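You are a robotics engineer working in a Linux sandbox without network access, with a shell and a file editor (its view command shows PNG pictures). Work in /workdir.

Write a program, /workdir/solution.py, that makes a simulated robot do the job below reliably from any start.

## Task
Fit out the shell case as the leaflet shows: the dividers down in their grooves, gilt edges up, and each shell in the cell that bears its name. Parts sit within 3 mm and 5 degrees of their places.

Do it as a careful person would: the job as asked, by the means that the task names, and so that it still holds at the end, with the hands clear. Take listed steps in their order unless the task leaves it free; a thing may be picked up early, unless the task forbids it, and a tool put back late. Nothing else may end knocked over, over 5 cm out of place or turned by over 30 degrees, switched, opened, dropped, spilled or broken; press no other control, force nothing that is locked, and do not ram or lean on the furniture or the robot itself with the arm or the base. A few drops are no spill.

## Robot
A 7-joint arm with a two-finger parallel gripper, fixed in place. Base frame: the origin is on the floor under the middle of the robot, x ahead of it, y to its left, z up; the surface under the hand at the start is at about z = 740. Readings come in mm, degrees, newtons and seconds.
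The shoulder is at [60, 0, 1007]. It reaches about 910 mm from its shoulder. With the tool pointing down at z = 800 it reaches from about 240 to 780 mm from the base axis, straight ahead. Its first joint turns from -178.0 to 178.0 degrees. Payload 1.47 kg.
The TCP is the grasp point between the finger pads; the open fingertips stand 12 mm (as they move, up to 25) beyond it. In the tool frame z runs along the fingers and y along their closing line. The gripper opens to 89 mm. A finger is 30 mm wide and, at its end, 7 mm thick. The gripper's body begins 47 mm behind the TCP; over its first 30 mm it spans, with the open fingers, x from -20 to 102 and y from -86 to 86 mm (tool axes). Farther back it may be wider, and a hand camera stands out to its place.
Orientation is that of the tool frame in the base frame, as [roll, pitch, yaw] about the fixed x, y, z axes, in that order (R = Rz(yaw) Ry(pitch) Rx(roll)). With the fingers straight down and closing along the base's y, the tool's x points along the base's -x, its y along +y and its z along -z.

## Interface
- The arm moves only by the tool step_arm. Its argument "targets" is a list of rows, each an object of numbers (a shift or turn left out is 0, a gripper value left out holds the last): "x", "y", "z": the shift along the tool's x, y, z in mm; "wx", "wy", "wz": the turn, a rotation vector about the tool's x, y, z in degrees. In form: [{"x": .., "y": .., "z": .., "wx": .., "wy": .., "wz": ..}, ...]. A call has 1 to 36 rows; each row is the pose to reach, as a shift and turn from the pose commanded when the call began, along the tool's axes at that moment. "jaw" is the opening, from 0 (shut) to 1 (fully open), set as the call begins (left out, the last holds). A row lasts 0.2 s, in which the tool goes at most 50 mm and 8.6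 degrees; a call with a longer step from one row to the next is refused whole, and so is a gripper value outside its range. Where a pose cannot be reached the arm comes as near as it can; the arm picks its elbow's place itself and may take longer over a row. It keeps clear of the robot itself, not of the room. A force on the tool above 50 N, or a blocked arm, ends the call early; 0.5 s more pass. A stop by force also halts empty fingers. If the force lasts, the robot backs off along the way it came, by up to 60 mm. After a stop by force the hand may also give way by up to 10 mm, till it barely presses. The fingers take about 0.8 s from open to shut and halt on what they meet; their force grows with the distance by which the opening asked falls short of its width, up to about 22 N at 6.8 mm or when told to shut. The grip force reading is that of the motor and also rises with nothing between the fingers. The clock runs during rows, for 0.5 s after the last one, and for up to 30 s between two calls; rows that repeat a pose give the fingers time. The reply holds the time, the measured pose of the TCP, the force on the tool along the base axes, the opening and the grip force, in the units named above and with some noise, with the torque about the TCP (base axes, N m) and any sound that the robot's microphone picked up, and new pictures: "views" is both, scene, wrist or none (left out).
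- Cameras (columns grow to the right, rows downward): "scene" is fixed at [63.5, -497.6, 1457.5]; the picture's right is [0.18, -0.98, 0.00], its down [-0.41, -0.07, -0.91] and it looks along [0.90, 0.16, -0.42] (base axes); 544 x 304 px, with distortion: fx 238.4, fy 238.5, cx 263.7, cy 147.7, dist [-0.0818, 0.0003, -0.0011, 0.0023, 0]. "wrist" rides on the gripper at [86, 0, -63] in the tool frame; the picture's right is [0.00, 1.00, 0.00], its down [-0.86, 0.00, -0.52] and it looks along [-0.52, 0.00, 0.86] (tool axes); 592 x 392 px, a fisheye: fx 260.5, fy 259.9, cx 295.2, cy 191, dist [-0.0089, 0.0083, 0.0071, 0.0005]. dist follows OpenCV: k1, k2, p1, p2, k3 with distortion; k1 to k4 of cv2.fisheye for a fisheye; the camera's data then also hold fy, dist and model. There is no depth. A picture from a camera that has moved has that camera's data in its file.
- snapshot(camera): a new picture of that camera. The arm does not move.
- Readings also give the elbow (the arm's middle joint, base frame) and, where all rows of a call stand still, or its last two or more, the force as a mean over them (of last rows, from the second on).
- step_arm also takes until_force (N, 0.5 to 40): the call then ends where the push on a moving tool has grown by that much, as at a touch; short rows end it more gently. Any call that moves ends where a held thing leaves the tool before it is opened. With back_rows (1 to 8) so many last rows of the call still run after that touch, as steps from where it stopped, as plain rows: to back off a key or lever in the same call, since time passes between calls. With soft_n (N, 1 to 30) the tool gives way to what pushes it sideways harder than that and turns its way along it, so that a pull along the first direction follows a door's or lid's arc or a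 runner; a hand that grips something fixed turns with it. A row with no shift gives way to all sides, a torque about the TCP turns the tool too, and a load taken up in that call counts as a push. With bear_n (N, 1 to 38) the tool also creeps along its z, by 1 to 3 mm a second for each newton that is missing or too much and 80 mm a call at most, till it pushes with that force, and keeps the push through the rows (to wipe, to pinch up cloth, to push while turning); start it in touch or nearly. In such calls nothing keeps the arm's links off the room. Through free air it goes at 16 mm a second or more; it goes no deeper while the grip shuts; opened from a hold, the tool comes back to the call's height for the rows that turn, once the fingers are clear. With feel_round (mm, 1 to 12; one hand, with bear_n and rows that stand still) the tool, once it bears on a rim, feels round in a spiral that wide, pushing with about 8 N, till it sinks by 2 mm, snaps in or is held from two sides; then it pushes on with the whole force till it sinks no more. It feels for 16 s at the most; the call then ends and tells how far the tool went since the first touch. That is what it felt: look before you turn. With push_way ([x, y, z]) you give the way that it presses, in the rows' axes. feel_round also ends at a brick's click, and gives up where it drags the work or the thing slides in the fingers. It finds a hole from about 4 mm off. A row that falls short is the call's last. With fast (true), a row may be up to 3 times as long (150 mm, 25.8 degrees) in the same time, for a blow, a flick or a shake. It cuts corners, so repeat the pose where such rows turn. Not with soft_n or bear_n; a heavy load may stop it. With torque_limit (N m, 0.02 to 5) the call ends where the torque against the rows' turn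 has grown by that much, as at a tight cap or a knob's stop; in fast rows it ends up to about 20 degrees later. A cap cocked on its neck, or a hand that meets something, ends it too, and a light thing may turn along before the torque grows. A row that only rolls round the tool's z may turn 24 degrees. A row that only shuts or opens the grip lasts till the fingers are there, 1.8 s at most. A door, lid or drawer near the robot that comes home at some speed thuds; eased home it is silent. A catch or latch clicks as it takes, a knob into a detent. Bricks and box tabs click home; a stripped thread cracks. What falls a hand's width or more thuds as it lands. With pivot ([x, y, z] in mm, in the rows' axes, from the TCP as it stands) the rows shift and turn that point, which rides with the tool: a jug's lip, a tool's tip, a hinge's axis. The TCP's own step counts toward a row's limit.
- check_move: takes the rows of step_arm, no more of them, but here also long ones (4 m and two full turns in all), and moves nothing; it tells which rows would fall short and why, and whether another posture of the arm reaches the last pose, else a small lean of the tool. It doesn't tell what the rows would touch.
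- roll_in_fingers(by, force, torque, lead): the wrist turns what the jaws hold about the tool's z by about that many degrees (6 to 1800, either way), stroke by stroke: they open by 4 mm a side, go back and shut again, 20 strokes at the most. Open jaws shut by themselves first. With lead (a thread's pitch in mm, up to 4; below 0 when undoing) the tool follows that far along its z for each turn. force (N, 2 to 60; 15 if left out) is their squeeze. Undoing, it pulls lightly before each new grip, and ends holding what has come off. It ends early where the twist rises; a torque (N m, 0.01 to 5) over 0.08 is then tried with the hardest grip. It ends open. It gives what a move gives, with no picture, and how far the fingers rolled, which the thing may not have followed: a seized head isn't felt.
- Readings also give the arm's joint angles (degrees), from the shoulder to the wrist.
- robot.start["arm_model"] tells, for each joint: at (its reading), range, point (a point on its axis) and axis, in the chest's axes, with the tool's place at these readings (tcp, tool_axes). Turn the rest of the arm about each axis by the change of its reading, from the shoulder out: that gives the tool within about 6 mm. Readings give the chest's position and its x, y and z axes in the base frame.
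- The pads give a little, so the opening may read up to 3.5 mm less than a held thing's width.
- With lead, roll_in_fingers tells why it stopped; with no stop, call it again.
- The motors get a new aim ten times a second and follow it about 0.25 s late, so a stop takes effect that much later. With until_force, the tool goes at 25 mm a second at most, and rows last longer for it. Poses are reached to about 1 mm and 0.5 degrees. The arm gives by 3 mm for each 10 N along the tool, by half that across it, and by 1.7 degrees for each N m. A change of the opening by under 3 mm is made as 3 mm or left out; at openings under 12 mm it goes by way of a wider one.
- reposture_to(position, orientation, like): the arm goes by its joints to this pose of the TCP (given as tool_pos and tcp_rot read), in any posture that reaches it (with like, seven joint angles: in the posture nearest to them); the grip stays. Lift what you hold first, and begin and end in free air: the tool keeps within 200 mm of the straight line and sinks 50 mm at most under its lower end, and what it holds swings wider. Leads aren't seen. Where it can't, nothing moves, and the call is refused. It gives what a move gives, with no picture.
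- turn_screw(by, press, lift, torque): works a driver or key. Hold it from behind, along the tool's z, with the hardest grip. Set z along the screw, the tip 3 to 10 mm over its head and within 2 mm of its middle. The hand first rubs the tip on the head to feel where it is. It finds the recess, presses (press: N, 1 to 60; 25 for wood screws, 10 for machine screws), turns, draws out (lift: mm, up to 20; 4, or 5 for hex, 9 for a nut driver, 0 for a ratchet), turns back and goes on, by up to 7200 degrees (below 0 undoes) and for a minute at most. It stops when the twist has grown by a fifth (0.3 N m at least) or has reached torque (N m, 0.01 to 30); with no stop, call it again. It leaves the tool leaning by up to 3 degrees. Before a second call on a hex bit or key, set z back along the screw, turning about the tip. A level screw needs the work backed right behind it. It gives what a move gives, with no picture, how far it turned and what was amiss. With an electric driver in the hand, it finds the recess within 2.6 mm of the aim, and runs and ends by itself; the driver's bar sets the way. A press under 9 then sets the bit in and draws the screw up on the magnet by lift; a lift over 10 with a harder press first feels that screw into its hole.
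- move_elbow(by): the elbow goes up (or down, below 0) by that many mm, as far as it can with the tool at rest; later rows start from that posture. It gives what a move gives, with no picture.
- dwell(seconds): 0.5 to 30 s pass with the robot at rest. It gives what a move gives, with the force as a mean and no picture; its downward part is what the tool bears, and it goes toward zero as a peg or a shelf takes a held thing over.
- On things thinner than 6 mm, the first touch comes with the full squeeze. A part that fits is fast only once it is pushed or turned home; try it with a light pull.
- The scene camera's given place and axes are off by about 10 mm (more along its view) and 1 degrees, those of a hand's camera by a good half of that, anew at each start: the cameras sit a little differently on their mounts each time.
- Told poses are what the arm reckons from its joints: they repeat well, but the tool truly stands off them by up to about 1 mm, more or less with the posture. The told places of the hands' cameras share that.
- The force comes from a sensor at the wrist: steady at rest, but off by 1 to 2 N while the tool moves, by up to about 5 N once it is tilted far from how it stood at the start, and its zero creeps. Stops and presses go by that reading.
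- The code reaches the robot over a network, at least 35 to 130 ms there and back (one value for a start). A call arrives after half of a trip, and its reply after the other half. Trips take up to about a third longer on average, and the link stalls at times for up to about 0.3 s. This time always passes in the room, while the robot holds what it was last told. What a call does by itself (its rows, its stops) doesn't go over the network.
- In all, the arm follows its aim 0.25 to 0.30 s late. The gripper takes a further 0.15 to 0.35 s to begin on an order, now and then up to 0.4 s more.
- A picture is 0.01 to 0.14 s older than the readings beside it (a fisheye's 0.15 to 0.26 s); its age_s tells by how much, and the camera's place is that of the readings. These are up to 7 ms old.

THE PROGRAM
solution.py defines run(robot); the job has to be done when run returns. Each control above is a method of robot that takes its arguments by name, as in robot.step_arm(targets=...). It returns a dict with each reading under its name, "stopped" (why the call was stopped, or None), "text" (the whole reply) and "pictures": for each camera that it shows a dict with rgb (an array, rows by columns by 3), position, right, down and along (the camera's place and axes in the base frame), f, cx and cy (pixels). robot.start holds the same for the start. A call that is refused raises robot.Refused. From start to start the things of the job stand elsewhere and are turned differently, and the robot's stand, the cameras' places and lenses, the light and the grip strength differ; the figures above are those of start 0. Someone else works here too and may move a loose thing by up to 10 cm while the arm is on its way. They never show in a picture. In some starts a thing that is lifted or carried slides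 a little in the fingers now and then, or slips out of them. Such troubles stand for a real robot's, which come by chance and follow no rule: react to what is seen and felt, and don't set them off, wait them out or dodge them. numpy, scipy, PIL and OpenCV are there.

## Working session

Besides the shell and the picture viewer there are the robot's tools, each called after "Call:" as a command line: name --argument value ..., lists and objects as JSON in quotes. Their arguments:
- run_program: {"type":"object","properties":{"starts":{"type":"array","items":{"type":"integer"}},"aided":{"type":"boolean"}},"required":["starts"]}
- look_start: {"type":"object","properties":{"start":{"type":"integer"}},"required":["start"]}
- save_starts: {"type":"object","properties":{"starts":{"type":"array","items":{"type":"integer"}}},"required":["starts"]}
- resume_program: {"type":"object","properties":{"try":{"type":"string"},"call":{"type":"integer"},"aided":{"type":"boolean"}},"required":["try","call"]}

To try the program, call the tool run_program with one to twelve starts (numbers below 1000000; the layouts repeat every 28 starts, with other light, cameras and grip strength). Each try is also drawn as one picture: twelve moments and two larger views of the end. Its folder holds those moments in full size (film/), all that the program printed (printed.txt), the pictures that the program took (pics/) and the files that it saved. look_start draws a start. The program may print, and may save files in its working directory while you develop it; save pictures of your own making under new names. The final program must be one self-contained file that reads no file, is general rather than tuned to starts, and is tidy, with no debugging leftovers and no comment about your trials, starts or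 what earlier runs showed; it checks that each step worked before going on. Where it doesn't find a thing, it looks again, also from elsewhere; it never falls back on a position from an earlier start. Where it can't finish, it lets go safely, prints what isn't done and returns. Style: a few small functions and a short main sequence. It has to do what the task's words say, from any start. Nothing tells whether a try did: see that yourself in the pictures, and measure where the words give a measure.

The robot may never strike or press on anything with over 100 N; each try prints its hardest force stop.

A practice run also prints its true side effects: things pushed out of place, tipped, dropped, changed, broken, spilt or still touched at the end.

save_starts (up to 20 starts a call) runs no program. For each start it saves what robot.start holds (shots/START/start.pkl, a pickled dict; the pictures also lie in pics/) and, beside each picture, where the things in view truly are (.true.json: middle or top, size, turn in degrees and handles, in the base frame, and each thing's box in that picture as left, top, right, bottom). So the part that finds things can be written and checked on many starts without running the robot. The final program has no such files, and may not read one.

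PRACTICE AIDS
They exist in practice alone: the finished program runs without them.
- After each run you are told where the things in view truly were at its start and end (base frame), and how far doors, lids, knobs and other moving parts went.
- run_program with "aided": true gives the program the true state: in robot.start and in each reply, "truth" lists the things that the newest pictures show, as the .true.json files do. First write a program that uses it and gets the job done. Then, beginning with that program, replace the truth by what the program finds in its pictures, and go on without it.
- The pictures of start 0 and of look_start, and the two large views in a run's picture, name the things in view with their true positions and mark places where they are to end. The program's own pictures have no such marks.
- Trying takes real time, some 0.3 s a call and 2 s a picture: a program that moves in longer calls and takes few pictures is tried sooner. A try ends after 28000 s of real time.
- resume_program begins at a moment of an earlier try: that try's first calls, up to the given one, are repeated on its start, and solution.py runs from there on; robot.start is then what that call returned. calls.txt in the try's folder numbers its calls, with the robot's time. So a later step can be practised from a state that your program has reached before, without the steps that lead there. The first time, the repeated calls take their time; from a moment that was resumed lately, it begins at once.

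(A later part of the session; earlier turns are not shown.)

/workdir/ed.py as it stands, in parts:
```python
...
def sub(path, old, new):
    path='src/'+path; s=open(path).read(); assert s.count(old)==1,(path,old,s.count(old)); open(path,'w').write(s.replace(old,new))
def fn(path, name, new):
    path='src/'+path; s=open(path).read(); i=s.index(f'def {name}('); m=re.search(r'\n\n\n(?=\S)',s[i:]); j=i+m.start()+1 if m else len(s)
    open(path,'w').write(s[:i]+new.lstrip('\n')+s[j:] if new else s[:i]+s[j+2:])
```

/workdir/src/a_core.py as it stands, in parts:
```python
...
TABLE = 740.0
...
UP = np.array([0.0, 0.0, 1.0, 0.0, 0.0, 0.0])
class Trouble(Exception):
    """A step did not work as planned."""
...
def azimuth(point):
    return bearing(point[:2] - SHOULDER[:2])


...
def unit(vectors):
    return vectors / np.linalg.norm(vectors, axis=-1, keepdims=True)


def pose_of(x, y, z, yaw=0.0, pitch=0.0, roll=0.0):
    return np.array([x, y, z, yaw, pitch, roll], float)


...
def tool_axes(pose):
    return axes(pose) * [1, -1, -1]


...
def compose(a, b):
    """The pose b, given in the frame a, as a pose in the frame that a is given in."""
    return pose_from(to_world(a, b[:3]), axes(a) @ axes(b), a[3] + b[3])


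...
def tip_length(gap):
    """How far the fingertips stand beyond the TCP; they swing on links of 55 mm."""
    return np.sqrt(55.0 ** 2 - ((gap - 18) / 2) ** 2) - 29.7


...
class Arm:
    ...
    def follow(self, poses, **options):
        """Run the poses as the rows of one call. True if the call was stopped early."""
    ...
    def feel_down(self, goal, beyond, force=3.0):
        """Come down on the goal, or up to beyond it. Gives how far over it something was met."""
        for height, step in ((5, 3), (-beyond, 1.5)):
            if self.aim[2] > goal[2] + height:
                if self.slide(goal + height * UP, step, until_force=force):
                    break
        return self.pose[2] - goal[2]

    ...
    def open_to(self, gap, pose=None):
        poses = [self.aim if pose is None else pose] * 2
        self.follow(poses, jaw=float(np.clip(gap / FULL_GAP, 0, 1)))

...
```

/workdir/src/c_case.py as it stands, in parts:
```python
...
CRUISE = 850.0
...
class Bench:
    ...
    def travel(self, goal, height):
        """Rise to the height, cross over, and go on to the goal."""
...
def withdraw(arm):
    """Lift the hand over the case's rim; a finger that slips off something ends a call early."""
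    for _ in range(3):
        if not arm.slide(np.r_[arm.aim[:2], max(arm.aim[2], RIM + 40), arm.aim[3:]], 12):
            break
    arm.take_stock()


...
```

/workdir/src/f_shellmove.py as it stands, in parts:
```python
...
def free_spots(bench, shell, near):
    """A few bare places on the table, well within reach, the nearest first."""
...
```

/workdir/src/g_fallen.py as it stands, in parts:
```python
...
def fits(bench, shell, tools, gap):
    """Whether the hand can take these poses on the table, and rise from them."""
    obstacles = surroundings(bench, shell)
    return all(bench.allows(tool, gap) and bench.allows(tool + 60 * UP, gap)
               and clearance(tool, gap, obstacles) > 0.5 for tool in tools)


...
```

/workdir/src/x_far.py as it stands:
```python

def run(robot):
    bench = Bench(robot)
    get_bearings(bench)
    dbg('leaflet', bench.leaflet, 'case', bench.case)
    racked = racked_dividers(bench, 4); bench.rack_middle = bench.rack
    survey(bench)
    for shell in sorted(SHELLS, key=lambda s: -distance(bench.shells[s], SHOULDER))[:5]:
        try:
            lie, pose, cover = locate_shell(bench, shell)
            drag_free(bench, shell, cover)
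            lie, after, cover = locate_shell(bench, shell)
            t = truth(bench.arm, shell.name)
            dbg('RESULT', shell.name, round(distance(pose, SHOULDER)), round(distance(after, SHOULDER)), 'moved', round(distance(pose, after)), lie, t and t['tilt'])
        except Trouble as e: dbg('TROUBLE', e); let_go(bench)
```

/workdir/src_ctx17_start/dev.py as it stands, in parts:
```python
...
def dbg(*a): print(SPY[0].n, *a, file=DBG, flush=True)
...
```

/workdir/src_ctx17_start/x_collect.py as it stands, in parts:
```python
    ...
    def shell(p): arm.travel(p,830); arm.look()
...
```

View /workdir/runs/087_start7/film.png

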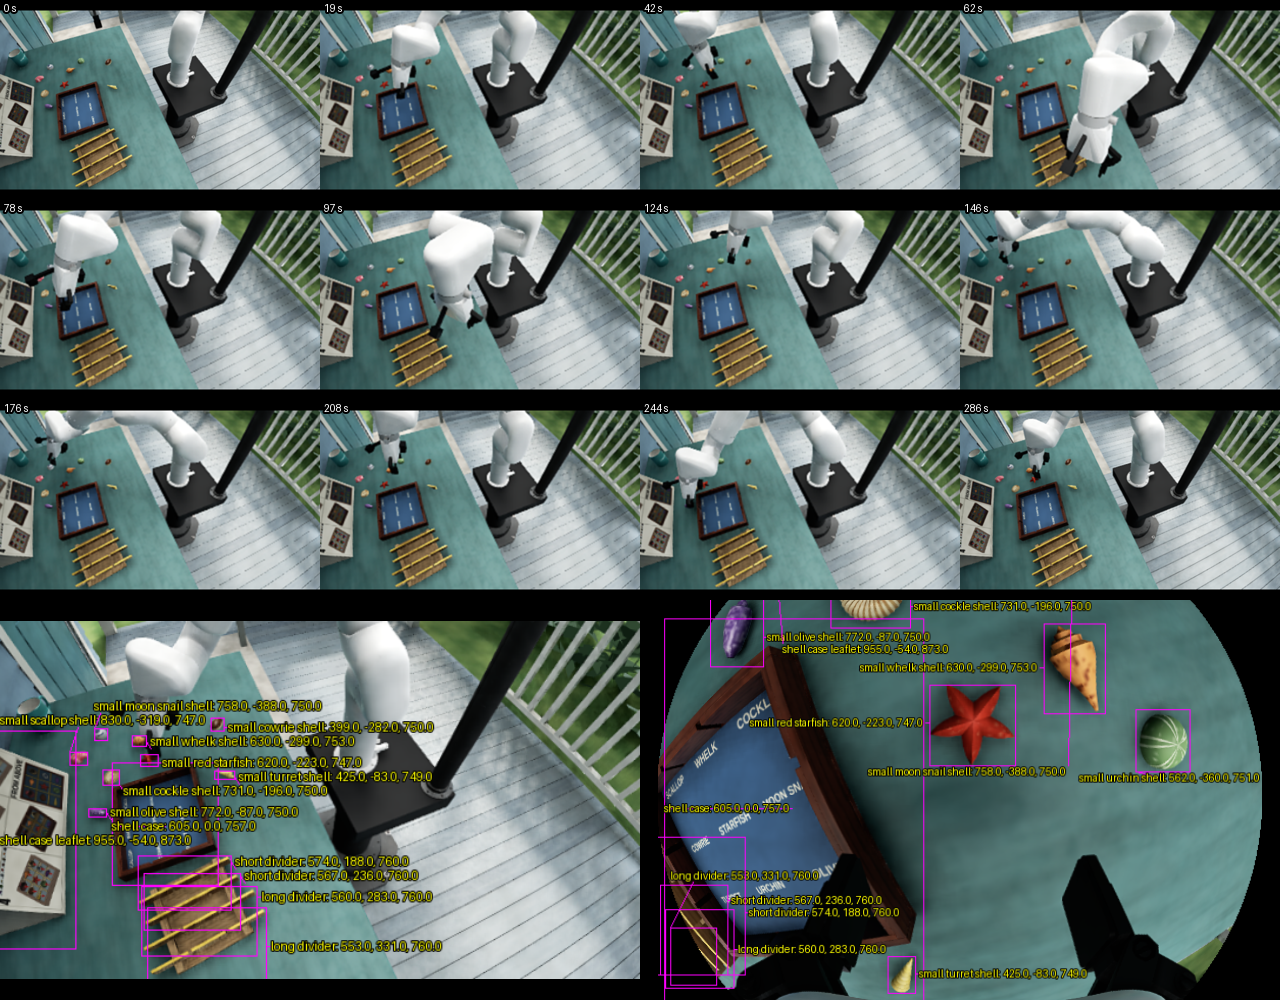

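```bash
cd /workdir && grep -c "stopped on its way: None" runs/0[5-8]*/dbg.txt | grep -v ":0"; python - <<'E'
import glob,re,collections
C=collections.Counter()
for f in glob.glob('runs/0[78]*/calls_log.txt'):
    for l in open(f):
        m=re.match(r'\d+ [\d.]+ (\S+) \[(.*?)\] e \[(.*?)\] F \[(.*?)\].*(\{.*\}) (.*)',l)
        if m and m[5]=='{}' and 'stopped' not in m[6]:
            e=max(abs(float(x)) for x in m[3].split(',')[:3]); C[min(int(e),10)]+=1
            if e>4.5: print(f[5:18],l[:200].strip())
print(sorted(C.items()))
E
```

```text
runs/052_start339/dbg.txt:3
runs/059_start354/dbg.txt:2
runs/061_start7/dbg.txt:1
runs/066_start1/dbg.txt:3
runs/069_start0/dbg.txt:1
runs/083_start389/dbg.txt:1
runs/087_start7/dbg.txt:1
083_start385/ 949 1646.2 fish_out>lift_out>withdraw [636.0, 318.8, 820.1, 85.5, 0.5, -0.8] e [1.7, 1.0, 6.1, -0.2] F [0.2, -0.7, 0.0] [0.1, 0.04, -0.01] g 8.0 0.0 j [12, 48, 25, 75, -22, 60, -45] {}
087_start7/ca 76 133.7 drag_free>travel [829.9, -320.7, 820.2, 2.6, 40.5, -0.3] e [1.1, -1.5, 6.2, 0.0] F [0.0, -0.2, 1.1] [0.0, 0.04, -0.05] g 11.8 0.2 j [-20, 69, -10, 47, 48, 34, -58] {}
087_start7/ca 77 135.3 let_go>withdraw [828.3, -319.0, 813.4, 2.5, 40.1, -0.0] e [-1.6, 1.7, -6.8, -0.1] F [0.1, 0.2, -0.1] [-0.03, 0.0, -0.07] g 11.8 0.1 j [-20, 70, -10, 48, 48, 34, -58] {}
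087_start25/c 71 117.8 look_down>look_from>travel [719.2, -106.0, 889.4, -9.0, 12.3, -0.1] e [-0.1, 0.5, -4.9, 0.1] F [-0.1, -0.1, 0.1] [0.02, -0.01, 0.0] g 88.9 0.0 j [-15, 34, 7, 87, -6, 47, 3] {}
[(0, 27263), (1, 3686), (2, 207), (3, 51), (4, 6), (6, 3)]
```

```bash
cd /workdir && python - <<'E'
from ed import *
fn('g_fallen.py','drag_free','''
def drag_free(bench, shell, cover):
    """Press on a shell that no grip can take, and drag it toward a bare place within easy reach."""
    arm, top = bench.arm, pose_of(*cover.mean(axis=0)[:2], TABLE + shell.height)
    for spot, pitch, turn in itertools.product(free_spots(bench, shell, top), range(0, 61, 10),
                                               sorted(range(-125, 126, 25), key=abs)):
        way = pose_of(*unit((spot - top)[:2]), 0)
        tips = top - 6 * way + pose_of(0, 0, 0, azimuth(top) + turn, pitch)
        start = compose(tips, pose_of(15 * (pitch > 0), 0, tip_length(12)))
        path = np.linspace(start, start + 70 * way, 21)
        if fits(bench, shell, path[::10], 12):
            break
    else:
        raise Trouble(f"there is no way to take hold of the {shell.name}")
    arm.open_to(12)
    bench.travel(start + 30 * UP, CRUISE)
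    height = arm.feel_down(start, 6)
    arm.follow(np.r_[[start] * 4, path] + height * UP, bear_n=4,
               push_way=(-tool_axes(start)[2]).tolist())
    dbg('  dragged', shell.name, pitch, turn, 'h', round(height, 1), arm.pose - path[-1], arm.force, arm.reply['stopped'])
    bench.shells[shell] = top + 60 * way
    withdraw(arm)
''')
E
./build.sh src/x_far.py
```

```text
(no output)
```

Call:
run_program --starts '[1008,7,25,15]' --aided true

```text
start 1008: the program ran to its end; ended at 310 s after 190 calls; force stops 0; side effects: none; picture: runs/088_start1008/film.png
truly, at the start (base frame, mm): shell case middle [447.0, 205.0, 757.0], turned 93.0 degrees; long divider middle [521.0, 558.0, 760.0], turned -1.0 degrees; long divider middle [520.0, 510.0, 760.0], turned -1.0 degrees; short divider middle [520.0, 462.0, 760.0], turned -1.0 degrees; short divider middle [519.0, 414.0, 760.0], turned -1.0 degrees; small scallop shell middle [843.0, -110.0, 747.0], turned -37.0 degrees; small whelk shell middle [611.0, -14.0, 753.0], turned 163.0 degrees; small cockle shell middle [741.0, 58.0, 750.0], turned 2.0 degrees; small cowrie shell middle [509.0, -132.0, 750.0], turned -141.0 degrees; small red starfish middle [691.0, 239.0, 747.0], turned -73.0 degrees; small moon snail shell middle [670.0, -237.0, 750.0], turned 87.0 degrees; small turret shell middle [395.0, -1.0, 749.0], turned 178.0 degrees; small urchin shell middle [503.0, -209.0, 751.0], turned -119.0 degrees; small olive shell middle [399.0, -79.0, 750.0], turned 17.0 degrees; divider block middle [520.0, 486.0, 747.0], turned -1.0 degrees
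truly, at the end (base frame, mm): shell case middle [447.0, 205.0, 757.0], turned 93.0 degrees; long divider middle [521.0, 558.0, 760.0], turned -1.0 degrees; long divider middle [520.0, 510.0, 760.0], turned -1.0 degrees; short divider middle [520.0, 462.0, 760.0], turned -1.0 degrees; short divider middle [519.0, 414.0, 760.0], turned -1.0 degrees; small scallop shell middle [775.0, -108.0, 747.0], turned -38.0 degrees; small whelk shell middle [543.0, -1.0, 753.0], turned 164.0 degrees; small cockle shell middle [673.0, 53.0, 750.0], turned 3.0 degrees; small cowrie shell middle [509.0, -132.0, 750.0], turned -141.0 degrees; small red starfish middle [662.0, 186.0, 747.0], turned -68.0 degrees; small moon snail shell middle [606.0, -256.0, 750.0], turned 91.0 degrees; small turret shell middle [395.0, -1.0, 749.0], turned 178.0 degrees; small urchin shell middle [503.0, -209.0, 751.0], turned -119.0 degrees; small olive shell middle [399.0, -79.0, 750.0], turned 17.0 degrees

start 7: the program ran to its end; ended at 317 s after 191 calls; force stops 0; side effects: none; picture: runs/088_start7/film.png
truly, at the start (base frame, mm): shell case middle [605.0, 0.0, 757.0], turned -90.0 degrees; long divider middle [553.0, 331.0, 760.0], turned 8.0 degrees; long divider middle [560.0, 283.0, 760.0], turned 8.0 degrees; short divider middle [567.0, 236.0, 760.0], turned 8.0 degrees; short divider middle [574.0, 188.0, 760.0], turned 8.0 degrees; small scallop shell middle [830.0, -319.0, 747.0], turned -6.0 degrees; small whelk shell middle [630.0, -299.0, 753.0], turned 5.0 degrees; small cockle shell middle [795.0, -186.0, 750.0], turned 119.0 degrees; small cowrie shell middle [399.0, -282.0, 750.0], turned -137.0 degrees; small red starfish middle [679.0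, -204.0, 747.0], turned 78.0 degrees; small moon snail shell middle [759.0, -388.0, 750.0], turned -11.0 degrees; small turret shell middle [425.0, -83.0, 749.0], turned -41.0 degrees; small urchin shell middle [562.0, -360.0, 751.0], turned -156.0 degrees; small olive shell middle [772.0, -87.0, 750.0], turned -34.0 degrees
truly, at the end (base frame, mm): shell case middle [605.0, 0.0, 757.0], turned -90.0 degrees; long divider middle [553.0, 331.0, 760.0], turned 8.0 degrees; long divider middle [560.0, 283.0, 760.0], turned 8.0 degrees; short divider middle [567.0, 236.0, 760.0], turned 8.0 degrees; short divider middle [574.0, 188.0, 760.0], turned 8.0 degrees; small scallop shell middle [763.0, -298.0, 747.0], turned -5.0 degrees; small whelk shell middle [630.0, -299.0, 753.0], turned 5.0 degrees; small cockle shell middle [725.0, -200.0, 750.0], turned 119.0 degrees; small cowrie shell middle [399.0, -282.0, 750.0], turned -137.0 degrees; small red starfish middle [615.0, -222.0, 747.0], turned 84.0 degrees; small moon snail shell middle [703.0, -346.0, 750.0], turned -8.0 degrees; small turret shell middle [425.0, -83.0, 749.0], turned -41.0 degrees; small urchin shell middle [562.0, -360.0, 751.0], turned -156.0 degrees; small olive shell middle [772.0, -87.0, 750.0], turned -34.0 degrees; shell case leaflet middle [955.0, -54.0, 873.0], turned -91.0 degrees

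start 25: the program ran to its end; ended at 406 s after 249 calls; force stops 0; side effects: none; picture: runs/088_start25/film.png
truly, at the start (base frame, mm): shell case middle [509.0, 200.0, 757.0], turned -89.0 degrees; long divider middle [590.0, 538.0, 760.0], turned -8.0 degrees; long divider middle [584.0, 490.0, 760.0], turned -8.0 degrees; short divider middle [577.0, 443.0, 760.0], turned -8.0 degrees; short divider middle [570.0, 395.0, 760.0], turned -8.0 degrees; small scallop shell middle [580.0, -58.0, 747.0], turned -3.0 degrees; small whelk shell middle [761.0, -19.0, 753.0], turned 91.0 degrees; small cockle shell middle [305.0, -82.0, 750.0], turned 127.0 degrees; small cowrie shell middle [836.0, 30.0, 750.0], turned 158.0 degrees; small red starfish middle [668.0, 102.0, 747.0], turned -175.0 degrees; small moon snail shell middle [690.0, -26.0, 750.0], turned -161.0 degrees; small turret shell middle [850.0, -127.0, 749.0], turned -69.0 degrees; small urchin shell middle [550.0, -207.0, 751.0], turned 154.0 degrees; small olive shell middle [447.0, -54.0, 750.0], turned 170.0 degrees; divider block middle [580.0, 466.0, 747.0], turned -8.0 degrees
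truly, at the end (base frame, mm): shell case middle [509.0, 200.0, 757.0], turned -89.0 degrees; long divider middle [590.0, 538.0, 760.0], turned -8.0 degrees; long divider middle [584.0, 490.0, 760.0], turned -8.0 degrees; short divider middle [577.0, 443.0, 760.0], turned -8.0 degrees; short divider middle [570.0, 395.0, 760.0], turned -8.0 degrees; small scallop shell middle [580.0, -58.0, 747.0], turned -3.0 degrees; small whelk shell middle [719.0, -49.0, 753.0], turned 85.0 degrees; small cockle shell middle [305.0, -82.0, 750.0], turned 127.0 degrees; small cowrie shell middle [788.0, -14.0, 750.0], turned 158.0 degrees; small red starfish middle [651.0, 41.0, 747.0], turned -168.0 degrees; small moon snail shell middle [660.0, -87.0, 750.0], turned -161.0 degrees; small turret shell middle [791.0, -115.0, 746.0], turned -66.0 degrees; small urchin shell middle [550.0, -207.0, 751.0], turned 154.0 degrees; small olive shell middle [447.0, -54.0, 750.0], turned 170.0 degrees; shell case leaflet middle [884.0, 308.0, 873.0], turned -92.0 degrees; divider block middle [580.0, 466.0, 747.0], turned -8.0 degrees

start 15: the program ran to its end; ended at 539 s after 335 calls; force stops 0; side effects: none; picture: runs/088_start15/film.png
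truly, at the start (base frame, mm): shell case middle [567.0, -1.0, 757.0], turned -84.0 degrees; long divider middle [588.0, 369.0, 760.0], turned 18.0 degrees; long divider middle [603.0, 323.0, 760.0], turned 18.0 degrees; short divider middle [618.0, 278.0, 760.0], turned 18.0 degrees; short divider middle [633.0, 232.0, 760.0], turned 18.0 degrees; small scallop shell middle [480.0, -447.0, 747.0], turned -18.0 degrees; small whelk shell middle [571.0, -219.0, 753.0], turned 49.0 degrees; small cockle shell middle [394.0, -111.0, 750.0], turned 109.0 degrees; small cowrie shell middle [721.0, -431.0, 750.0], turned -16.0 degrees; small red starfish middle [664.0, -258.0, 747.0], turned 163.0 degrees; small moon snail shell middle [787.0, -332.0, 750.0], turned -173.0 degrees; small turret shell middle [772.0, -237.0, 749.0], turned -22.0 degrees; small urchin shell middle [363.0, -218.0, 751.0], turned -117.0 degrees; small olive shell middle [800.0, -110.0, 750.0], turned 15.0 degrees; divider block middle [611.0, 300.0, 747.0], turned 18.0 degrees
truly, at the end (base frame, mm): shell case middle [567.0, -1.0, 757.0], turned -84.0 degrees; long divider middle [588.0, 369.0, 760.0], turned 18.0 degrees; long divider middle [603.0, 323.0, 760.0], turned 18.0 degrees; short divider middle [618.0, 278.0, 760.0], turned 18.0 degrees; short divider middle [633.0, 232.0, 760.0], turned 18.0 degrees; small scallop shell middle [480.0, -447.0, 747.0], turned -18.0 degrees; small whelk shell middle [571.0, -219.0, 753.0], turned 49.0 degrees; small cockle shell middle [394.0, -111.0, 750.0], turned 109.0 degrees; small cowrie shell middle [661.0, -399.0, 750.0], turned -16.0 degrees; small red starfish middle [600.0, -289.0, 747.0], turned 129.0 degrees; small moon snail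 shell middle [718.0, -320.0, 750.0], turned -174.0 degrees; small turret shell middle [785.0, -249.0, 746.0], turned -135.0 degrees; small urchin shell middle [363.0, -218.0, 751.0], turned -117.0 degrees; small olive shell middle [772.0, -160.0, 750.0], turned -18.0 degrees
```

```bash
cd /workdir && for s in 1008 7 25 15; do grep -E "dragged|RESULT|TROUBLE" runs/088_start$s/dbg.txt; done
```

```text
94   dragged scallop 30 -25 h -1.9 [ 0.1  0.3 -1.7 -0.3  0.1  0.2] [-0.1  0.6  3. ] None
102 RESULT scallop 789 722 moved 68 upright 0
118   dragged cockle 0 0 h -0.3 [ 1.2  0.3 -0.4  0.1 -0.  -0.1] [ 1.7 -0.1  4.1] None
124 RESULT cockle 683 614 moved 69 upright 0
140   dragged starfish 0 0 h -2.3 [ 0.1  0.2 -3.8 -0.   0.1  0.1] [1.  1.  4.3] None
146 RESULT starfish 674 629 moved 61 upright 0
162   dragged moon snail 0 0 h -2.5 [ 0.8 -0.2 -2.6 -0.1 -0.   0.1] [1.6 0.6 3.9] None
168 RESULT moon snail 653 602 moved 67 upright 0
184   dragged whelk 0 0 h -0.8 [ 0.7 -0.  -1.1 -0.1  0.2  0. ] [ 1.6 -0.2  3.7] None
190 RESULT whelk 551 482 moved 70 upright 0
83   dragged scallop 40 -25 h -1.9 [ 1.1  0.6 -2.2  0.1  0.4  0.3] [ 1.2 -0.5  4.4] None
95 RESULT scallop 833 763 moved 71 upright 0
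113   dragged moon snail 30 -25 h -2.0 [ 0.3 -0.6 -2.2 -0.3  0.1 -0.1] [ 1.1 -1.   4. ] None
125 RESULT moon snail 799 729 moved 70 upright 0
145   dragged cockle 20 0 h -1.8 [ 1.2 -0.5 -2.6 -0.   0.3 -0.1] [1.2 0.5 3.5] None
157 RESULT cockle 758 694 moved 72 upright 0
167 TROUBLE there is no way to take hold of the olive
185   dragged starfish 0 -25 h -1.5 [ 0.1 -0.9 -1.6  0.2 -0.   0.3] [1.3 0.6 5.1] None
191 RESULT starfish 647 598 moved 60 upright 0
81   dragged turret 30 -25 h -3.9 [ 0.8 -0.3 -3.  -0.1  0.3  0.1] [ 1.9 -0.9  4.4] None
150 TROUBLE the turret is not to be seen
169   dragged cowrie 20 0 h 0.2 [-0.1 -0.  -1.6 -0.   0.1 -0. ] [0.5 0.6 4.4] None
175 RESULT cowrie 776 727 moved 66 upright 0
195   dragged whelk 0 0 h -0.4 [-0.7 -0.5 -5.7 -0.1 -0.1  0.1] [-0.1 -0.3  0.4] None
205 RESULT whelk 692 660 moved 41 upright 0
221   dragged moon snail 10 -125 h -3.2 [ 0.2  0.5 -3.1 -0.2 -0.1  0. ] [0.1 0.9 3.1] None
227 RESULT moon snail 629 605 moved 68 upright 0
243   dragged starfish 0 0 h -1.0 [-0.4 -0.2 -2.9  0.2  0.1  0.1] [-0.4  1.2  3.7] None
249 RESULT starfish 618 595 moved 63 upright 0
78   dragged moon snail 30 -25 h -2.1 [ 1.8  0.8 -2.4  0.   0.3  0.2] [ 1.5 -0.2  3.8] None
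90 RESULT moon snail 799 730 moved 71 upright 0
108   dragged cowrie 30 -25 h -1.6 [ 0.7  1.2 -1.6  0.   0.   0. ] [ 1.8 -0.1  4.1] None
116 RESULT cowrie 788 720 moved 68 upright 0
136   dragged olive 20 0 h -1.4 [-0.2  0.  -6.  -0.   0.3  0. ] [ 1.  -0.1  4.2] None
217 TROUBLE the olive is not to be seen
238   dragged turret 20 0 h -10.5 [  2.2   1.4 -18.6   0.    0.4   0.2] [3.1 0.4 4.4] None
308 TROUBLE the turret is not to be seen
329   dragged starfish 0 25 h -2.7 [-0.4 -0.2 -3.8 -0.1  0.1 -0. ] [0.8 0.4 3.6] None
335 RESULT starfish 655 615 moved 61 upright 0
```

```bash
cd /workdir && python - <<'E'
from ed import *
sub('g_fallen.py','''    bench.shells[shell] = top + 60 * way
''','''    bench.shells[shell] = top + 60 * way
    bench.fallen |= {shell} if shell.rolls else set()
''')
E
python final.py && cp -r src src_ctx17a && cp solution.py solution_089.py
```

```text
unused variable everywhere points
unused variable sees points
undefined set()
2203 lines; over 100: 0 max 100
longest functions [(34, 'fit'), (33, 'settle'), (33, 'lift_out'), (30, 'fit_divider'), (29, 'cover_grips'), (28, 'turn_over'), (28, 'draw_shell'), (27, 'view_shell')]
```

Call:
run_program --starts '[1020,1021,1022,1023,1024,1025,1026,1027,1028,1029,1030,1036]'

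```text
start 1020: the program ran to its end; ended at 1046 s after 651 calls; force stops 0; side effects: none; picture: runs/089_start1020/film.png
truly, at the start (base frame, mm): shell case middle [516.0, 120.0, 757.0], turned -101.0 degrees; long divider middle [509.0, 491.0, 760.0], turned -19.0 degrees; long divider middle [494.0, 445.0, 760.0], turned -19.0 degrees; short divider middle [478.0, 400.0, 760.0], turned -19.0 degrees; short divider middle [463.0, 355.0, 760.0], turned -19.0 degrees; small scallop shell middle [689.0, -206.0, 747.0], turned 5.0 degrees; small whelk shell middle [685.0, -118.0, 753.0], turned 67.0 degrees; small cockle shell middle [729.0, 197.0, 750.0], turned -122.0 degrees; small cowrie shell middle [512.0, -206.0, 750.0], turned -150.0 degrees; small red starfish middle [270.0, -81.0, 747.0], turned -163.0 degrees; small moon snail shell middle [715.0, 27.0, 750.0], turned 154.0 degrees; small turret shell middle [366.0, -239.0, 749.0], turned -156.0 degrees; small urchin shell middle [484.0, -117.0, 751.0], turned 105.0 degrees; small olive shell middle [591.0, -120.0, 750.0], turned -97.0 degrees
truly, at the end (base frame, mm): shell case middle [516.0, 120.0, 757.0], turned -101.0 degrees; long divider middle [550.0, 113.0, 760.0], turned 79.0 degrees; long divider middle [482.0, 127.0, 760.0], turned 79.0 degrees; short divider middle [509.0, 81.0, 760.0], turned -11.0 degrees; short divider middle [524.0, 160.0, 760.0], turned 169.0 degrees; small scallop shell middle [594.0, 187.0, 753.0], turned -98.0 degrees; small whelk shell middle [581.0, 106.0, 759.0], turned -101.0 degrees; small cockle shell middle [565.0, 28.0, 756.0], turned -102.0 degrees; small cowrie shell middle [528.0, 200.0, 756.0], turned -100.0 degrees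; small red starfish middle [513.0, 121.0, 753.0], turned -101.0 degrees; small moon snail shell middle [496.0, 41.0, 756.0], turned -102.0 degrees; small turret shell middle [460.0, 214.0, 755.0], turned -101.0 degrees; small urchin shell middle [443.0, 134.0, 757.0], turned -100.0 degrees; small olive shell middle [429.0, 55.0, 756.0], turned -100.0 degrees; divider block middle [486.0, 423.0, 747.0], turned -19.0 degrees; shell case leaflet middle [905.0, 167.0, 873.0], turned -93.0 degrees
The case is fitted out.

start 1021: the program ran to its end; ended at 1061 s after 683 calls; force stops 0; side effects: none; picture: runs/089_start1021/film.png
truly, at the start (base frame, mm): shell case middle [463.0, 261.0, 757.0], turned 180.0 degrees; long divider middle [483.0, 593.0, 760.0], turned 26.0 degrees; long divider middle [504.0, 550.0, 760.0], turned 26.0 degrees; short divider middle [525.0, 507.0, 760.0], turned 26.0 degrees; short divider middle [547.0, 464.0, 760.0], turned 26.0 degrees; small scallop shell middle [730.0, -56.0, 747.0], turned -25.0 degrees; small whelk shell middle [702.0, 372.0, 753.0], turned -48.0 degrees; small cockle shell middle [647.0, -150.0, 750.0], turned 111.0 degrees; small cowrie shell middle [395.0, 54.0, 750.0], turned 9.0 degrees; small red starfish middle [614.0, 47.0, 747.0], turned -92.0 degrees; small moon snail shell middle [735.0, 91.0, 750.0], turned 23.0 degrees; small turret shell middle [515.0, -78.0, 749.0], turned -161.0 degrees; small urchin shell middle [502.0, -152.0, 751.0], turned 68.0 degrees; small olive shell middle [529.0, 31.0, 750.0], turned -123.0 degrees
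truly, at the end (base frame, mm): shell case middle [462.0, 262.0, 757.0], turned 179.0 degrees; long divider middle [462.0, 228.0, 760.0], turned 179.0 degrees; long divider middle [462.0, 297.0, 760.0], turned -1.0 degrees; short divider middle [422.0, 262.0, 760.0], turned 89.0 degrees; short divider middle [503.0, 261.0, 760.0], turned 89.0 degrees; small scallop shell middle [543.0, 196.0, 753.0], turned 179.0 degrees; small whelk shell middle [461.0, 196.0, 759.0], turned 180.0 degrees; small cockle shell middle [380.0, 198.0, 756.0], turned 178.0 degrees; small cowrie shell middle [543.0, 264.0, 756.0], turned 178.0 degrees; small red starfish middle [462.0, 265.0, 753.0], turned 179.0 degrees; small moon snail shell middle [381.0, 267.0, 756.0], turned 179.0 degrees; small turret shell middle [543.0, 334.0, 755.0], turned 180.0 degrees; small urchin shell middle [462.0, 335.0, 757.0], turned 179.0 degrees; small olive shell middle [380.0, 336.0, 756.0], turned 179.0 degrees; divider block middle [515.0, 528.0, 747.0], turned 26.0 degrees
The case is fitted out.

start 1022: the program ran to its end; ended at 1146 s after 699 calls; force stops 0; side effects: none; picture: runs/089_start1022/film.png
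truly, at the start (base frame, mm): shell case middle [546.0, 155.0, 757.0], turned -94.0 degrees; long divider middle [474.0, 495.0, 760.0], turned 28.0 degrees; long divider middle [496.0, 453.0, 760.0], turned 28.0 degrees; short divider middle [519.0, 410.0, 760.0], turned 28.0 degrees; short divider middle [541.0, 368.0, 760.0], turned 28.0 degrees; small scallop shell middle [339.0, -148.0, 747.0], turned 105.0 degrees; small whelk shell middle [636.0, -44.0, 753.0], turned -100.0 degrees; small cockle shell middle [351.0, -9.0, 750.0], turned -146.0 degrees; small cowrie shell middle [501.0, -216.0, 750.0], turned 82.0 degrees; small red starfish middle [822.0, -128.0, 747.0], turned 60.0 degrees; small moon snail shell middle [612.0, -265.0, 750.0], turned 78.0 degrees; small turret shell middle [537.0, -115.0, 749.0], turned -56.0 degrees; small urchin shell middle [425.0, -28.0, 751.0], turned 3.0 degrees; small olive shell middle [658.0, -186.0, 750.0], turned -23.0 degrees
truly, at the end (base frame, mm): shell case middle [600.0, 139.0, 757.0], turned -95.0 degrees; long divider middle [634.0, 136.0, 760.0], turned 85.0 degrees; long divider middle [565.0, 142.0, 760.0], turned 85.0 degrees; short divider middle [597.0, 99.0, 760.0], turned -5.0 degrees; short divider middle [603.0, 179.0, 760.0], turned -5.0 degrees; small scallop shell middle [670.0, 214.0, 753.0], turned -92.0 degrees; small whelk shell middle [666.0, 133.0, 759.0], turned -95.0 degrees; small cockle shell middle [657.0, 52.0, 756.0], turned -95.0 degrees; small cowrie shell middle [603.0, 219.0, 756.0], turned -96.0 degrees; small red starfish middle [596.0, 139.0, 753.0], turned -94.0 degrees; small moon snail shell middle [589.0, 59.0, 756.0], turned -95.0 degrees; small turret shell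 middle [534.0, 226.0, 755.0], turned -95.0 degrees; small urchin shell middle [527.0, 145.0, 757.0], turned -95.0 degrees; small olive shell middle [520.0, 64.0, 756.0], turned -94.0 degrees; shell case leaflet middle [846.0, 175.0, 873.0], turned -84.0 degrees; divider block middle [507.0, 432.0, 747.0], turned 28.0 degrees
The case is fitted out.

start 1023: the program ran to its end; ended at 1005 s after 621 calls; force stops 0; side effects: none; picture: runs/089_start1023/film.png
truly, at the start (base frame, mm): shell case middle [567.0, -1.0, 757.0], turned -84.0 degrees; long divider middle [588.0, 369.0, 760.0], turned 18.0 degrees; long divider middle [603.0, 323.0, 760.0], turned 18.0 degrees; short divider middle [618.0, 278.0, 760.0], turned 18.0 degrees; short divider middle [633.0, 232.0, 760.0], turned 18.0 degrees; small scallop shell middle [480.0, -447.0, 747.0], turned -18.0 degrees; small whelk shell middle [571.0, -219.0, 753.0], turned 49.0 degrees; small cockle shell middle [394.0, -111.0, 750.0], turned 109.0 degrees; small cowrie shell middle [721.0, -431.0, 750.0], turned -16.0 degrees; small red starfish middle [664.0, -258.0, 747.0], turned 163.0 degrees; small moon snail shell middle [787.0, -332.0, 750.0], turned -173.0 degrees; small turret shell middle [772.0, -237.0, 749.0], turned -22.0 degrees; small urchin shell middle [363.0, -218.0, 751.0], turned -117.0 degrees; small olive shell middle [800.0, -110.0, 750.0], turned 15.0 degrees
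truly, at the end (base frame, mm): shell case middle [567.0, -1.0, 757.0], turned -84.0 degrees; long divider middle [601.0, 3.0, 760.0], turned -84.0 degrees; long divider middle [532.0, -5.0, 760.0], turned -84.0 degrees; short divider middle [571.0, -41.0, 760.0], turned 6.0 degrees; short divider middle [562.0, 39.0, 760.0], turned 6.0 degrees; small scallop shell middle [622.0, 86.0, 753.0], turned -85.0 degrees; small whelk shell middle [632.0, 5.0, 759.0], turned -83.0 degrees; small cockle shell middle [639.0, -75.0, 756.0], turned -85.0 degrees; small cowrie shell middle [554.0, 77.0, 756.0], turned -80.0 degrees; small red starfish middle [564.0, -1.0, 753.0], turned -84.0 degrees; small moon snail shell middle [570.0, -81.0, 756.0], turned -85.0 degrees; small turret shell middle [485.0, 73.0, 755.0], turned -83.0 degrees; small urchin shell middle [495.0, -10.0, 757.0], turned -84.0 degrees; small olive shell middle [503.0, -91.0, 756.0], turned -83.0 degrees; divider block middle [611.0, 300.0, 747.0], turned 18.0 degrees; shell case leaflet middle [955.0, -2.0, 873.0], turned -89.0 degrees
The case is fitted out.

start 1024: the program ran to its end; ended at 1056 s after 686 calls; force stops 0; side effects: none; picture: runs/089_start1024/film.png
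truly, at the start (base frame, mm): shell case middle [605.0, 150.0, 757.0], turned -90.0 degrees; long divider middle [557.0, 509.0, 760.0], turned -18.0 degrees; long divider middle [543.0, 464.0, 760.0], turned -18.0 degrees; short divider middle [528.0, 418.0, 760.0], turned -18.0 degrees; short divider middle [514.0, 372.0, 760.0], turned -18.0 degrees; small scallop shell middle [519.0, -127.0, 747.0], turned 41.0 degrees; small whelk shell middle [810.0, -62.0, 753.0], turned 150.0 degrees; small cockle shell middle [394.0, 170.0, 750.0], turned -138.0 degrees; small cowrie shell middle [806.0, -145.0, 750.0], turned -35.0 degrees; small red starfish middle [608.0, -106.0, 747.0], turned 56.0 degrees; small moon snail shell middle [565.0, -238.0, 750.0], turned -115.0 degrees; small turret shell middle [732.0, -63.0, 749.0], turned -98.0 degrees; small urchin shell middle [707.0, -207.0, 751.0], turned -55.0 degrees; small olive shell middle [635.0, -243.0, 750.0], turned 13.0 degrees; divider block middle [536.0, 441.0, 747.0], turned -18.0 degrees
truly, at the end (base frame, mm): shell case middle [603.0, 149.0, 757.0], turned -90.0 degrees; long divider middle [637.0, 149.0, 760.0], turned 90.0 degrees; long divider middle [568.0, 150.0, 760.0], turned 90.0 degrees; short divider middle [603.0, 109.0, 760.0], turned 0.0 degrees; short divider middle [603.0, 190.0, 760.0], turned 0.0 degrees; small scallop shell middle [668.0, 231.0, 753.0], turned -88.0 degrees; small whelk shell middle [669.0, 150.0, 759.0], turned -90.0 degrees; small cockle shell middle [667.0, 68.0, 756.0], turned -90.0 degrees; small cowrie shell middle [600.0, 230.0, 756.0], turned -88.0 degrees; small red starfish middle [601.0, 149.0, 753.0], turned -90.0 degrees; small moon snail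 shell middle [599.0, 68.0, 756.0], turned -91.0 degrees; small turret shell middle [531.0, 232.0, 755.0], turned -90.0 degrees; small urchin shell middle [531.0, 150.0, 757.0], turned -90.0 degrees; small olive shell middle [529.0, 68.0, 756.0], turned -90.0 degrees; shell case leaflet middle [907.0, 210.0, 873.0], turned -97.0 degrees; divider block middle [536.0, 441.0, 747.0], turned -18.0 degrees
The case is fitted out.

start 1025: the program ran to its end; ended at 905 s after 588 calls; force stops 0; side effects: none; picture: runs/089_start1025/film.png
truly, at the start (base frame, mm): shell case middle [560.0, 146.0, 757.0], turned -88.0 degrees; long divider middle [505.0, 494.0, 760.0], turned 26.0 degrees; long divider middle [526.0, 451.0, 760.0], turned 26.0 degrees; short divider middle [547.0, 408.0, 760.0], turned 26.0 degrees; short divider middle [568.0, 365.0, 760.0], turned 26.0 degrees; small scallop shell middle [275.0, 98.0, 747.0], turned -64.0 degrees; small whelk shell middle [739.0, 207.0, 753.0], turned 81.0 degrees; small cockle shell middle [435.0, -242.0, 750.0], turned -145.0 degrees; small cowrie shell middle [625.0, -126.0, 750.0], turned 67.0 degrees; small red starfish middle [741.0, -56.0, 747.0], turned 154.0 degrees; small moon snail shell middle [746.0, 39.0, 750.0], turned 72.0 degrees; small turret shell middle [465.0, -75.0, 749.0], turned -144.0 degrees; small urchin shell middle [543.0, -49.0, 751.0], turned -37.0 degrees; small olive shell middle [263.0, -44.0, 750.0], turned 80.0 degrees
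truly, at the end (base frame, mm): shell case middle [560.0, 146.0, 757.0], turned -88.0 degrees; long divider middle [594.0, 147.0, 760.0], turned 92.0 degrees; long divider middle [525.0, 145.0, 760.0], turned 92.0 degrees; short divider middle [561.0, 106.0, 760.0], turned 2.0 degrees; short divider middle [558.0, 187.0, 760.0], turned 2.0 degrees; small scallop shell middle [622.0, 230.0, 753.0], turned -86.0 degrees; small whelk shell middle [625.0, 148.0, 759.0], turned -88.0 degrees; small cockle shell middle [627.0, 67.0, 756.0], turned -89.0 degrees; small cowrie shell middle [553.0, 227.0, 756.0], turned -89.0 degrees; small red starfish middle [555.0, 147.0, 753.0], turned -87.0 degrees; small moon snail shell middle [558.0, 65.0, 756.0], turned -88.0 degrees; small turret shell middle [484.0, 225.0, 755.0], turned -88.0 degrees; small urchin shell middle [487.0, 144.0, 757.0], turned -87.0 degrees; small olive shell middle [490.0, 62.0, 756.0], turned -88.0 degrees; divider block middle [537.0, 429.0, 747.0], turned 26.0 degrees; shell case leaflet middle [904.0, 106.0, 873.0], turned -88.0 degrees
The case is fitted out.

start 1026: the program ran to its end; ended at 964 s after 610 calls; force stops 0; side effects: none; picture: runs/089_start1026/film.png
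truly, at the start (base frame, mm): shell case middle [549.0, 257.0, 757.0], turned -92.0 degrees; long divider middle [542.0, 615.0, 760.0], turned -12.0 degrees; long divider middle [532.0, 569.0, 760.0], turned -12.0 degrees; short divider middle [522.0, 522.0, 760.0], turned -12.0 degrees; short divider middle [512.0, 475.0, 760.0], turned -12.0 degrees; small scallop shell middle [430.0, -102.0, 747.0], turned -86.0 degrees; small whelk shell middle [765.0, -154.0, 753.0], turned -57.0 degrees; small cockle shell middle [368.0, 187.0, 750.0], turned -175.0 degrees; small cowrie shell middle [361.0, -53.0, 750.0], turned 174.0 degrees; small red starfish middle [593.0, 14.0, 747.0], turned 52.0 degrees; small moon snail shell middle [707.0, -48.0, 750.0], turned 84.0 degrees; small turret shell middle [420.0, 84.0, 749.0], turned 164.0 degrees; small urchin shell middle [716.0, 129.0, 751.0], turned -61.0 degrees; small olive shell middle [585.0, -61.0, 750.0], turned -173.0 degrees; divider block middle [527.0, 545.0, 747.0], turned -12.0 degrees
truly, at the end (base frame, mm): shell case middle [522.0, 243.0, 757.0], turned -92.0 degrees; long divider middle [557.0, 242.0, 760.0], turned 88.0 degrees; long divider middle [488.0, 244.0, 760.0], turned 88.0 degrees; short divider middle [521.0, 203.0, 760.0], turned -2.0 degrees; short divider middle [524.0, 284.0, 760.0], turned -2.0 degrees; small scallop shell middle [590.0, 322.0, 753.0], turned -91.0 degrees; small whelk shell middle [587.0, 240.0, 759.0], turned -91.0 degrees; small cockle shell middle [584.0, 159.0, 756.0], turned -93.0 degrees; small cowrie shell middle [522.0, 324.0, 756.0], turned -92.0 degrees; small red starfish middle [518.0, 243.0, 753.0], turned -92.0 degrees; small moon snail shell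 middle [514.0, 163.0, 756.0], turned -91.0 degrees; small turret shell middle [453.0, 327.0, 755.0], turned -92.0 degrees; small urchin shell middle [449.0, 246.0, 757.0], turned -92.0 degrees; small olive shell middle [446.0, 164.0, 756.0], turned -91.0 degrees; shell case leaflet middle [867.0, 275.0, 873.0], turned -92.0 degrees; divider block middle [527.0, 545.0, 747.0], turned -12.0 degrees
The case is fitted out.

start 1027: the program ran to its end; ended at 936 s after 602 calls; force stops 0; side effects: none; picture: runs/089_start1027/film.png
truly, at the start (base frame, mm): shell case middle [555.0, 200.0, 757.0], turned -90.0 degrees; long divider middle [524.0, 535.0, 760.0], turned 33.0 degrees; long divider middle [550.0, 495.0, 760.0], turned 33.0 degrees; short divider middle [577.0, 455.0, 760.0], turned 33.0 degrees; short divider middle [603.0, 415.0, 760.0], turned 33.0 degrees; small scallop shell middle [571.0, -144.0, 747.0], turned -34.0 degrees; small whelk shell middle [708.0, -226.0, 753.0], turned -29.0 degrees; small cockle shell middle [507.0, 21.0, 750.0], turned 40.0 degrees; small cowrie shell middle [437.0, -139.0, 750.0], turned 78.0 degrees; small red starfish middle [647.0, -30.0, 747.0], turned -93.0 degrees; small moon snail shell middle [787.0, -61.0, 750.0], turned -71.0 degrees; small turret shell middle [557.0, -246.0, 749.0], turned -146.0 degrees; small urchin shell middle [720.0, 172.0, 751.0], turned 139.0 degrees; small olive shell middle [315.0, 39.0, 750.0], turned -64.0 degrees
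truly, at the end (base frame, mm): shell case middle [555.0, 200.0, 757.0], turned -90.0 degrees; long divider middle [589.0, 200.0, 760.0], turned 90.0 degrees; long divider middle [520.0, 200.0, 760.0], turned 90.0 degrees; short divider middle [555.0, 159.0, 760.0], turned 0.0 degrees; short divider middle [555.0, 241.0, 760.0], turned 0.0 degrees; small scallop shell middle [620.0, 280.0, 753.0], turned -91.0 degrees; small whelk shell middle [621.0, 200.0, 759.0], turned -89.0 degrees; small cockle shell middle [620.0, 119.0, 756.0], turned -91.0 degrees; small cowrie shell middle [551.0, 280.0, 756.0], turned -91.0 degrees; small red starfish middle [552.0, 201.0, 753.0], turned -92.0 degrees; small moon snail shell middle [551.0, 119.0, 756.0], turned -89.0 degrees; small turret shell middle [481.0, 281.0, 755.0], turned -91.0 degrees; small urchin shell middle [482.0, 200.0, 757.0], turned -89.0 degrees; small olive shell middle [481.0, 116.0, 756.0], turned -90.0 degrees; divider block middle [563.0, 475.0, 747.0], turned 33.0 degrees; shell case leaflet middle [894.0, 195.0, 873.0], turned -91.0 degrees
The case is fitted out.

start 1028: the program ran to its end; ended at 1301 s after 834 calls; force stops 0; side effects: none; picture: runs/089_start1028/film.png
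truly, at the start (base frame, mm): shell case middle [575.0, 300.0, 757.0], turned -97.0 degrees; long divider middle [526.0, 664.0, 760.0], turned -19.0 degrees; long divider middle [510.0, 619.0, 760.0], turned -19.0 degrees; short divider middle [494.0, 573.0, 760.0], turned -19.0 degrees; short divider middle [479.0, 528.0, 760.0], turned -19.0 degrees; small scallop shell middle [494.0, -23.0, 747.0], turned -94.0 degrees; small whelk shell middle [623.0, 90.0, 753.0], turned 152.0 degrees; small cockle shell middle [392.0, 23.0, 750.0], turned 46.0 degrees; small cowrie shell middle [360.0, -69.0, 750.0], turned -147.0 degrees; small red starfish middle [472.0, -111.0, 747.0], turned -134.0 degrees; small moon snail shell middle [771.0, 7.0, 750.0], turned -154.0 degrees; small turret shell middle [483.0, 96.0, 749.0], turned 43.0 degrees; small urchin shell middle [744.0, 183.0, 751.0], turned -162.0 degrees; small olive shell middle [788.0, -108.0, 750.0], turned 21.0 degrees
truly, at the end (base frame, mm): shell case middle [574.0, 300.0, 757.0], turned -97.0 degrees; long divider middle [608.0, 296.0, 760.0], turned 83.0 degrees; long divider middle [540.0, 305.0, 760.0], turned 83.0 degrees; short divider middle [569.0, 261.0, 760.0], turned -7.0 degrees; short divider middle [579.0, 341.0, 760.0], turned -7.0 degrees; small scallop shell middle [649.0, 373.0, 753.0], turned -97.0 degrees; small whelk shell middle [640.0, 292.0, 759.0], turned -97.0 degrees; small cockle shell middle [627.0, 212.0, 756.0], turned -98.0 degrees; small cowrie shell middle [581.0, 379.0, 756.0], turned -98.0 degrees; small red starfish middle [571.0, 300.0, 753.0], turned -97.0 degrees; small moon snail shell middle [560.0, 220.0, 756.0], turned -99.0 degrees; small turret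 shell middle [513.0, 391.0, 755.0], turned -97.0 degrees; small urchin shell middle [501.0, 309.0, 757.0], turned -97.0 degrees; small olive shell middle [492.0, 229.0, 756.0], turned -97.0 degrees; shell case leaflet middle [900.0, 282.0, 873.0], turned -94.0 degrees; divider block middle [506.0, 595.0, 747.0], turned -19.0 degrees
The case is fitted out.

start 1029: the program ran to its end; ended at 944 s after 597 calls; force stops 0; side effects: none; picture: runs/089_start1029/film.png
truly, at the start (base frame, mm): shell case middle [547.0, 320.0, 757.0], turned 175.0 degrees; long divider middle [529.0, 658.0, 760.0], turned 13.0 degrees; long divider middle [540.0, 611.0, 760.0], turned 13.0 degrees; short divider middle [551.0, 564.0, 760.0], turned 13.0 degrees; short divider middle [562.0, 518.0, 760.0], turned 13.0 degrees; small scallop shell middle [393.0, -13.0, 747.0], turned -152.0 degrees; small whelk shell middle [453.0, 145.0, 753.0], turned -85.0 degrees; small cockle shell middle [450.0, -103.0, 750.0], turned -169.0 degrees; small cowrie shell middle [599.0, -96.0, 750.0], turned -89.0 degrees; small red starfish middle [597.0, -16.0, 747.0], turned -109.0 degrees; small moon snail shell middle [705.0, -115.0, 750.0], turned 156.0 degrees; small turret shell middle [526.0, 87.0, 749.0], turned -16.0 degrees; small urchin shell middle [655.0, 132.0, 751.0], turned 112.0 degrees; small olive shell middle [346.0, 200.0, 750.0], turned 42.0 degrees; divider block middle [545.0, 588.0, 747.0], turned 13.0 degrees
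truly, at the end (base frame, mm): shell case middle [547.0, 321.0, 757.0], turned 175.0 degrees; long divider middle [544.0, 286.0, 760.0], turned -5.0 degrees; long divider middle [550.0, 355.0, 760.0], turned -5.0 degrees; short divider middle [507.0, 325.0, 760.0], turned 85.0 degrees; short divider middle [588.0, 317.0, 760.0], turned 85.0 degrees; small scallop shell middle [621.0, 248.0, 753.0], turned 174.0 degrees; small whelk shell middle [541.0, 254.0, 759.0], turned 175.0 degrees; small cockle shell middle [461.0, 264.0, 756.0], turned 173.0 degrees; small cowrie shell middle [628.0, 317.0, 756.0], turned 176.0 degrees; small red starfish middle [546.0, 324.0, 753.0], turned 175.0 degrees; small moon snail shell middle [466.0, 333.0, 756.0], turned 174.0 degrees; small turret shell middle [633.0, 387.0, 755.0], turned 174.0 degrees; small urchin shell middle [552.0, 394.0, 757.0], turned 175.0 degrees; small olive shell middle [473.0, 401.0, 756.0], turned 174.0 degrees; shell case leaflet middle [871.0, 174.0, 873.0], turned -93.0 degrees; divider block middle [545.0, 588.0, 747.0], turned 13.0 degrees
The case is fitted out.

start 1030: the program ran to its end; ended at 1127 s after 743 calls; force stops 0; side effects: none; picture: runs/089_start1030/film.png
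truly, at the start (base frame, mm): shell case middle [474.0, 49.0, 757.0], turned -175.0 degrees; long divider middle [657.0, 387.0, 760.0], turned -8.0 degrees; long divider middle [651.0, 339.0, 760.0], turned -8.0 degrees; short divider middle [644.0, 291.0, 760.0], turned -8.0 degrees; short divider middle [637.0, 244.0, 760.0], turned -8.0 degrees; small scallop shell middle [717.0, -127.0, 747.0], turned -114.0 degrees; small whelk shell middle [718.0, -356.0, 753.0], turned -85.0 degrees; small cockle shell middle [539.0, -398.0, 750.0], turned 59.0 degrees; small cowrie shell middle [634.0, -147.0, 750.0], turned -94.0 degrees; small red starfish middle [776.0, -247.0, 747.0], turned 103.0 degrees; small moon snail shell middle [548.0, -141.0, 750.0], turned -107.0 degrees; small turret shell middle [556.0, -289.0, 749.0], turned 78.0 degrees; small urchin shell middle [668.0, 75.0, 751.0], turned 140.0 degrees; small olive shell middle [399.0, -257.0, 750.0], turned 159.0 degrees
truly, at the end (base frame, mm): shell case middle [473.0, 50.0, 757.0], turned -175.0 degrees; long divider middle [476.0, 16.0, 760.0], turned 5.0 degrees; long divider middle [470.0, 85.0, 760.0], turned 5.0 degrees; short divider middle [433.0, 47.0, 760.0], turned 95.0 degrees; short divider middle [513.0, 54.0, 760.0], turned 95.0 degrees; small scallop shell middle [559.0, -8.0, 753.0], turned -174.0 degrees; small whelk shell middle [479.0, -16.0, 759.0], turned -175.0 degrees; small cockle shell middle [399.0, -21.0, 756.0], turned -175.0 degrees; small cowrie shell middle [553.0, 60.0, 756.0], turned -175.0 degrees; small red starfish middle [472.0, 54.0, 753.0], turned -175.0 degrees; small moon snail shell middle [392.0, 49.0, 756.0], turned -175.0 degrees; small turret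 shell middle [547.0, 130.0, 755.0], turned -176.0 degrees; small urchin shell middle [468.0, 122.0, 757.0], turned -175.0 degrees; small olive shell middle [385.0, 117.0, 756.0], turned -175.0 degrees; divider block middle [647.0, 315.0, 747.0], turned -8.0 degrees; shell case leaflet middle [898.0, 157.0, 873.0], turned -91.0 degrees
The case is fitted out.

start 1036: the program ran to its end; ended at 1100 s after 687 calls; force stops 0; side effects: none; picture: runs/089_start1036/film.png
truly, at the start (base frame, mm): shell case middle [447.0, 204.0, 757.0], turned 93.0 degrees; long divider middle [521.0, 558.0, 760.0], turned -1.0 degrees; long divider middle [520.0, 510.0, 760.0], turned -1.0 degrees; short divider middle [520.0, 462.0, 760.0], turned -1.0 degrees; short divider middle [519.0, 414.0, 760.0], turned -1.0 degrees; small scallop shell middle [843.0, -110.0, 747.0], turned -37.0 degrees; small whelk shell middle [611.0, -14.0, 753.0], turned 163.0 degrees; small cockle shell middle [741.0, 58.0, 750.0], turned 2.0 degrees; small cowrie shell middle [509.0, -132.0, 750.0], turned -141.0 degrees; small red starfish middle [691.0, 239.0, 747.0], turned -73.0 degrees; small moon snail shell middle [670.0, -237.0, 750.0], turned 87.0 degrees; small turret shell middle [395.0, -1.0, 749.0], turned 177.0 degrees; small urchin shell middle [503.0, -210.0, 751.0], turned -119.0 degrees; small olive shell middle [399.0, -79.0, 750.0], turned 17.0 degrees
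truly, at the end (base frame, mm): shell case middle [447.0, 205.0, 757.0], turned 93.0 degrees; long divider middle [413.0, 203.0, 760.0], turned 93.0 degrees; long divider middle [482.0, 207.0, 760.0], turned 93.0 degrees; short divider middle [445.0, 245.0, 760.0], turned -177.0 degrees; short divider middle [450.0, 164.0, 760.0], turned 3.0 degrees; small scallop shell middle [388.0, 120.0, 753.0], turned 93.0 degrees; small whelk shell middle [381.0, 201.0, 759.0], turned 93.0 degrees; small cockle shell middle [376.0, 282.0, 756.0], turned 93.0 degrees; small cowrie shell middle [455.0, 124.0, 756.0], turned 92.0 degrees; small red starfish middle [450.0, 204.0, 753.0], turned 94.0 degrees; small moon snail shell middle [447.0, 286.0, 756.0], turned 94.0 degrees; small turret shell middle [525.0, 127.0, 755.0], turned 93.0 degrees; small urchin shell middle [522.0, 209.0, 757.0], turned 93.0 degrees; small olive shell middle [515.0, 290.0, 756.0], turned 93.0 degrees; divider block middle [520.0, 486.0, 747.0], turned -1.0 degrees
The case is fitted out.
```

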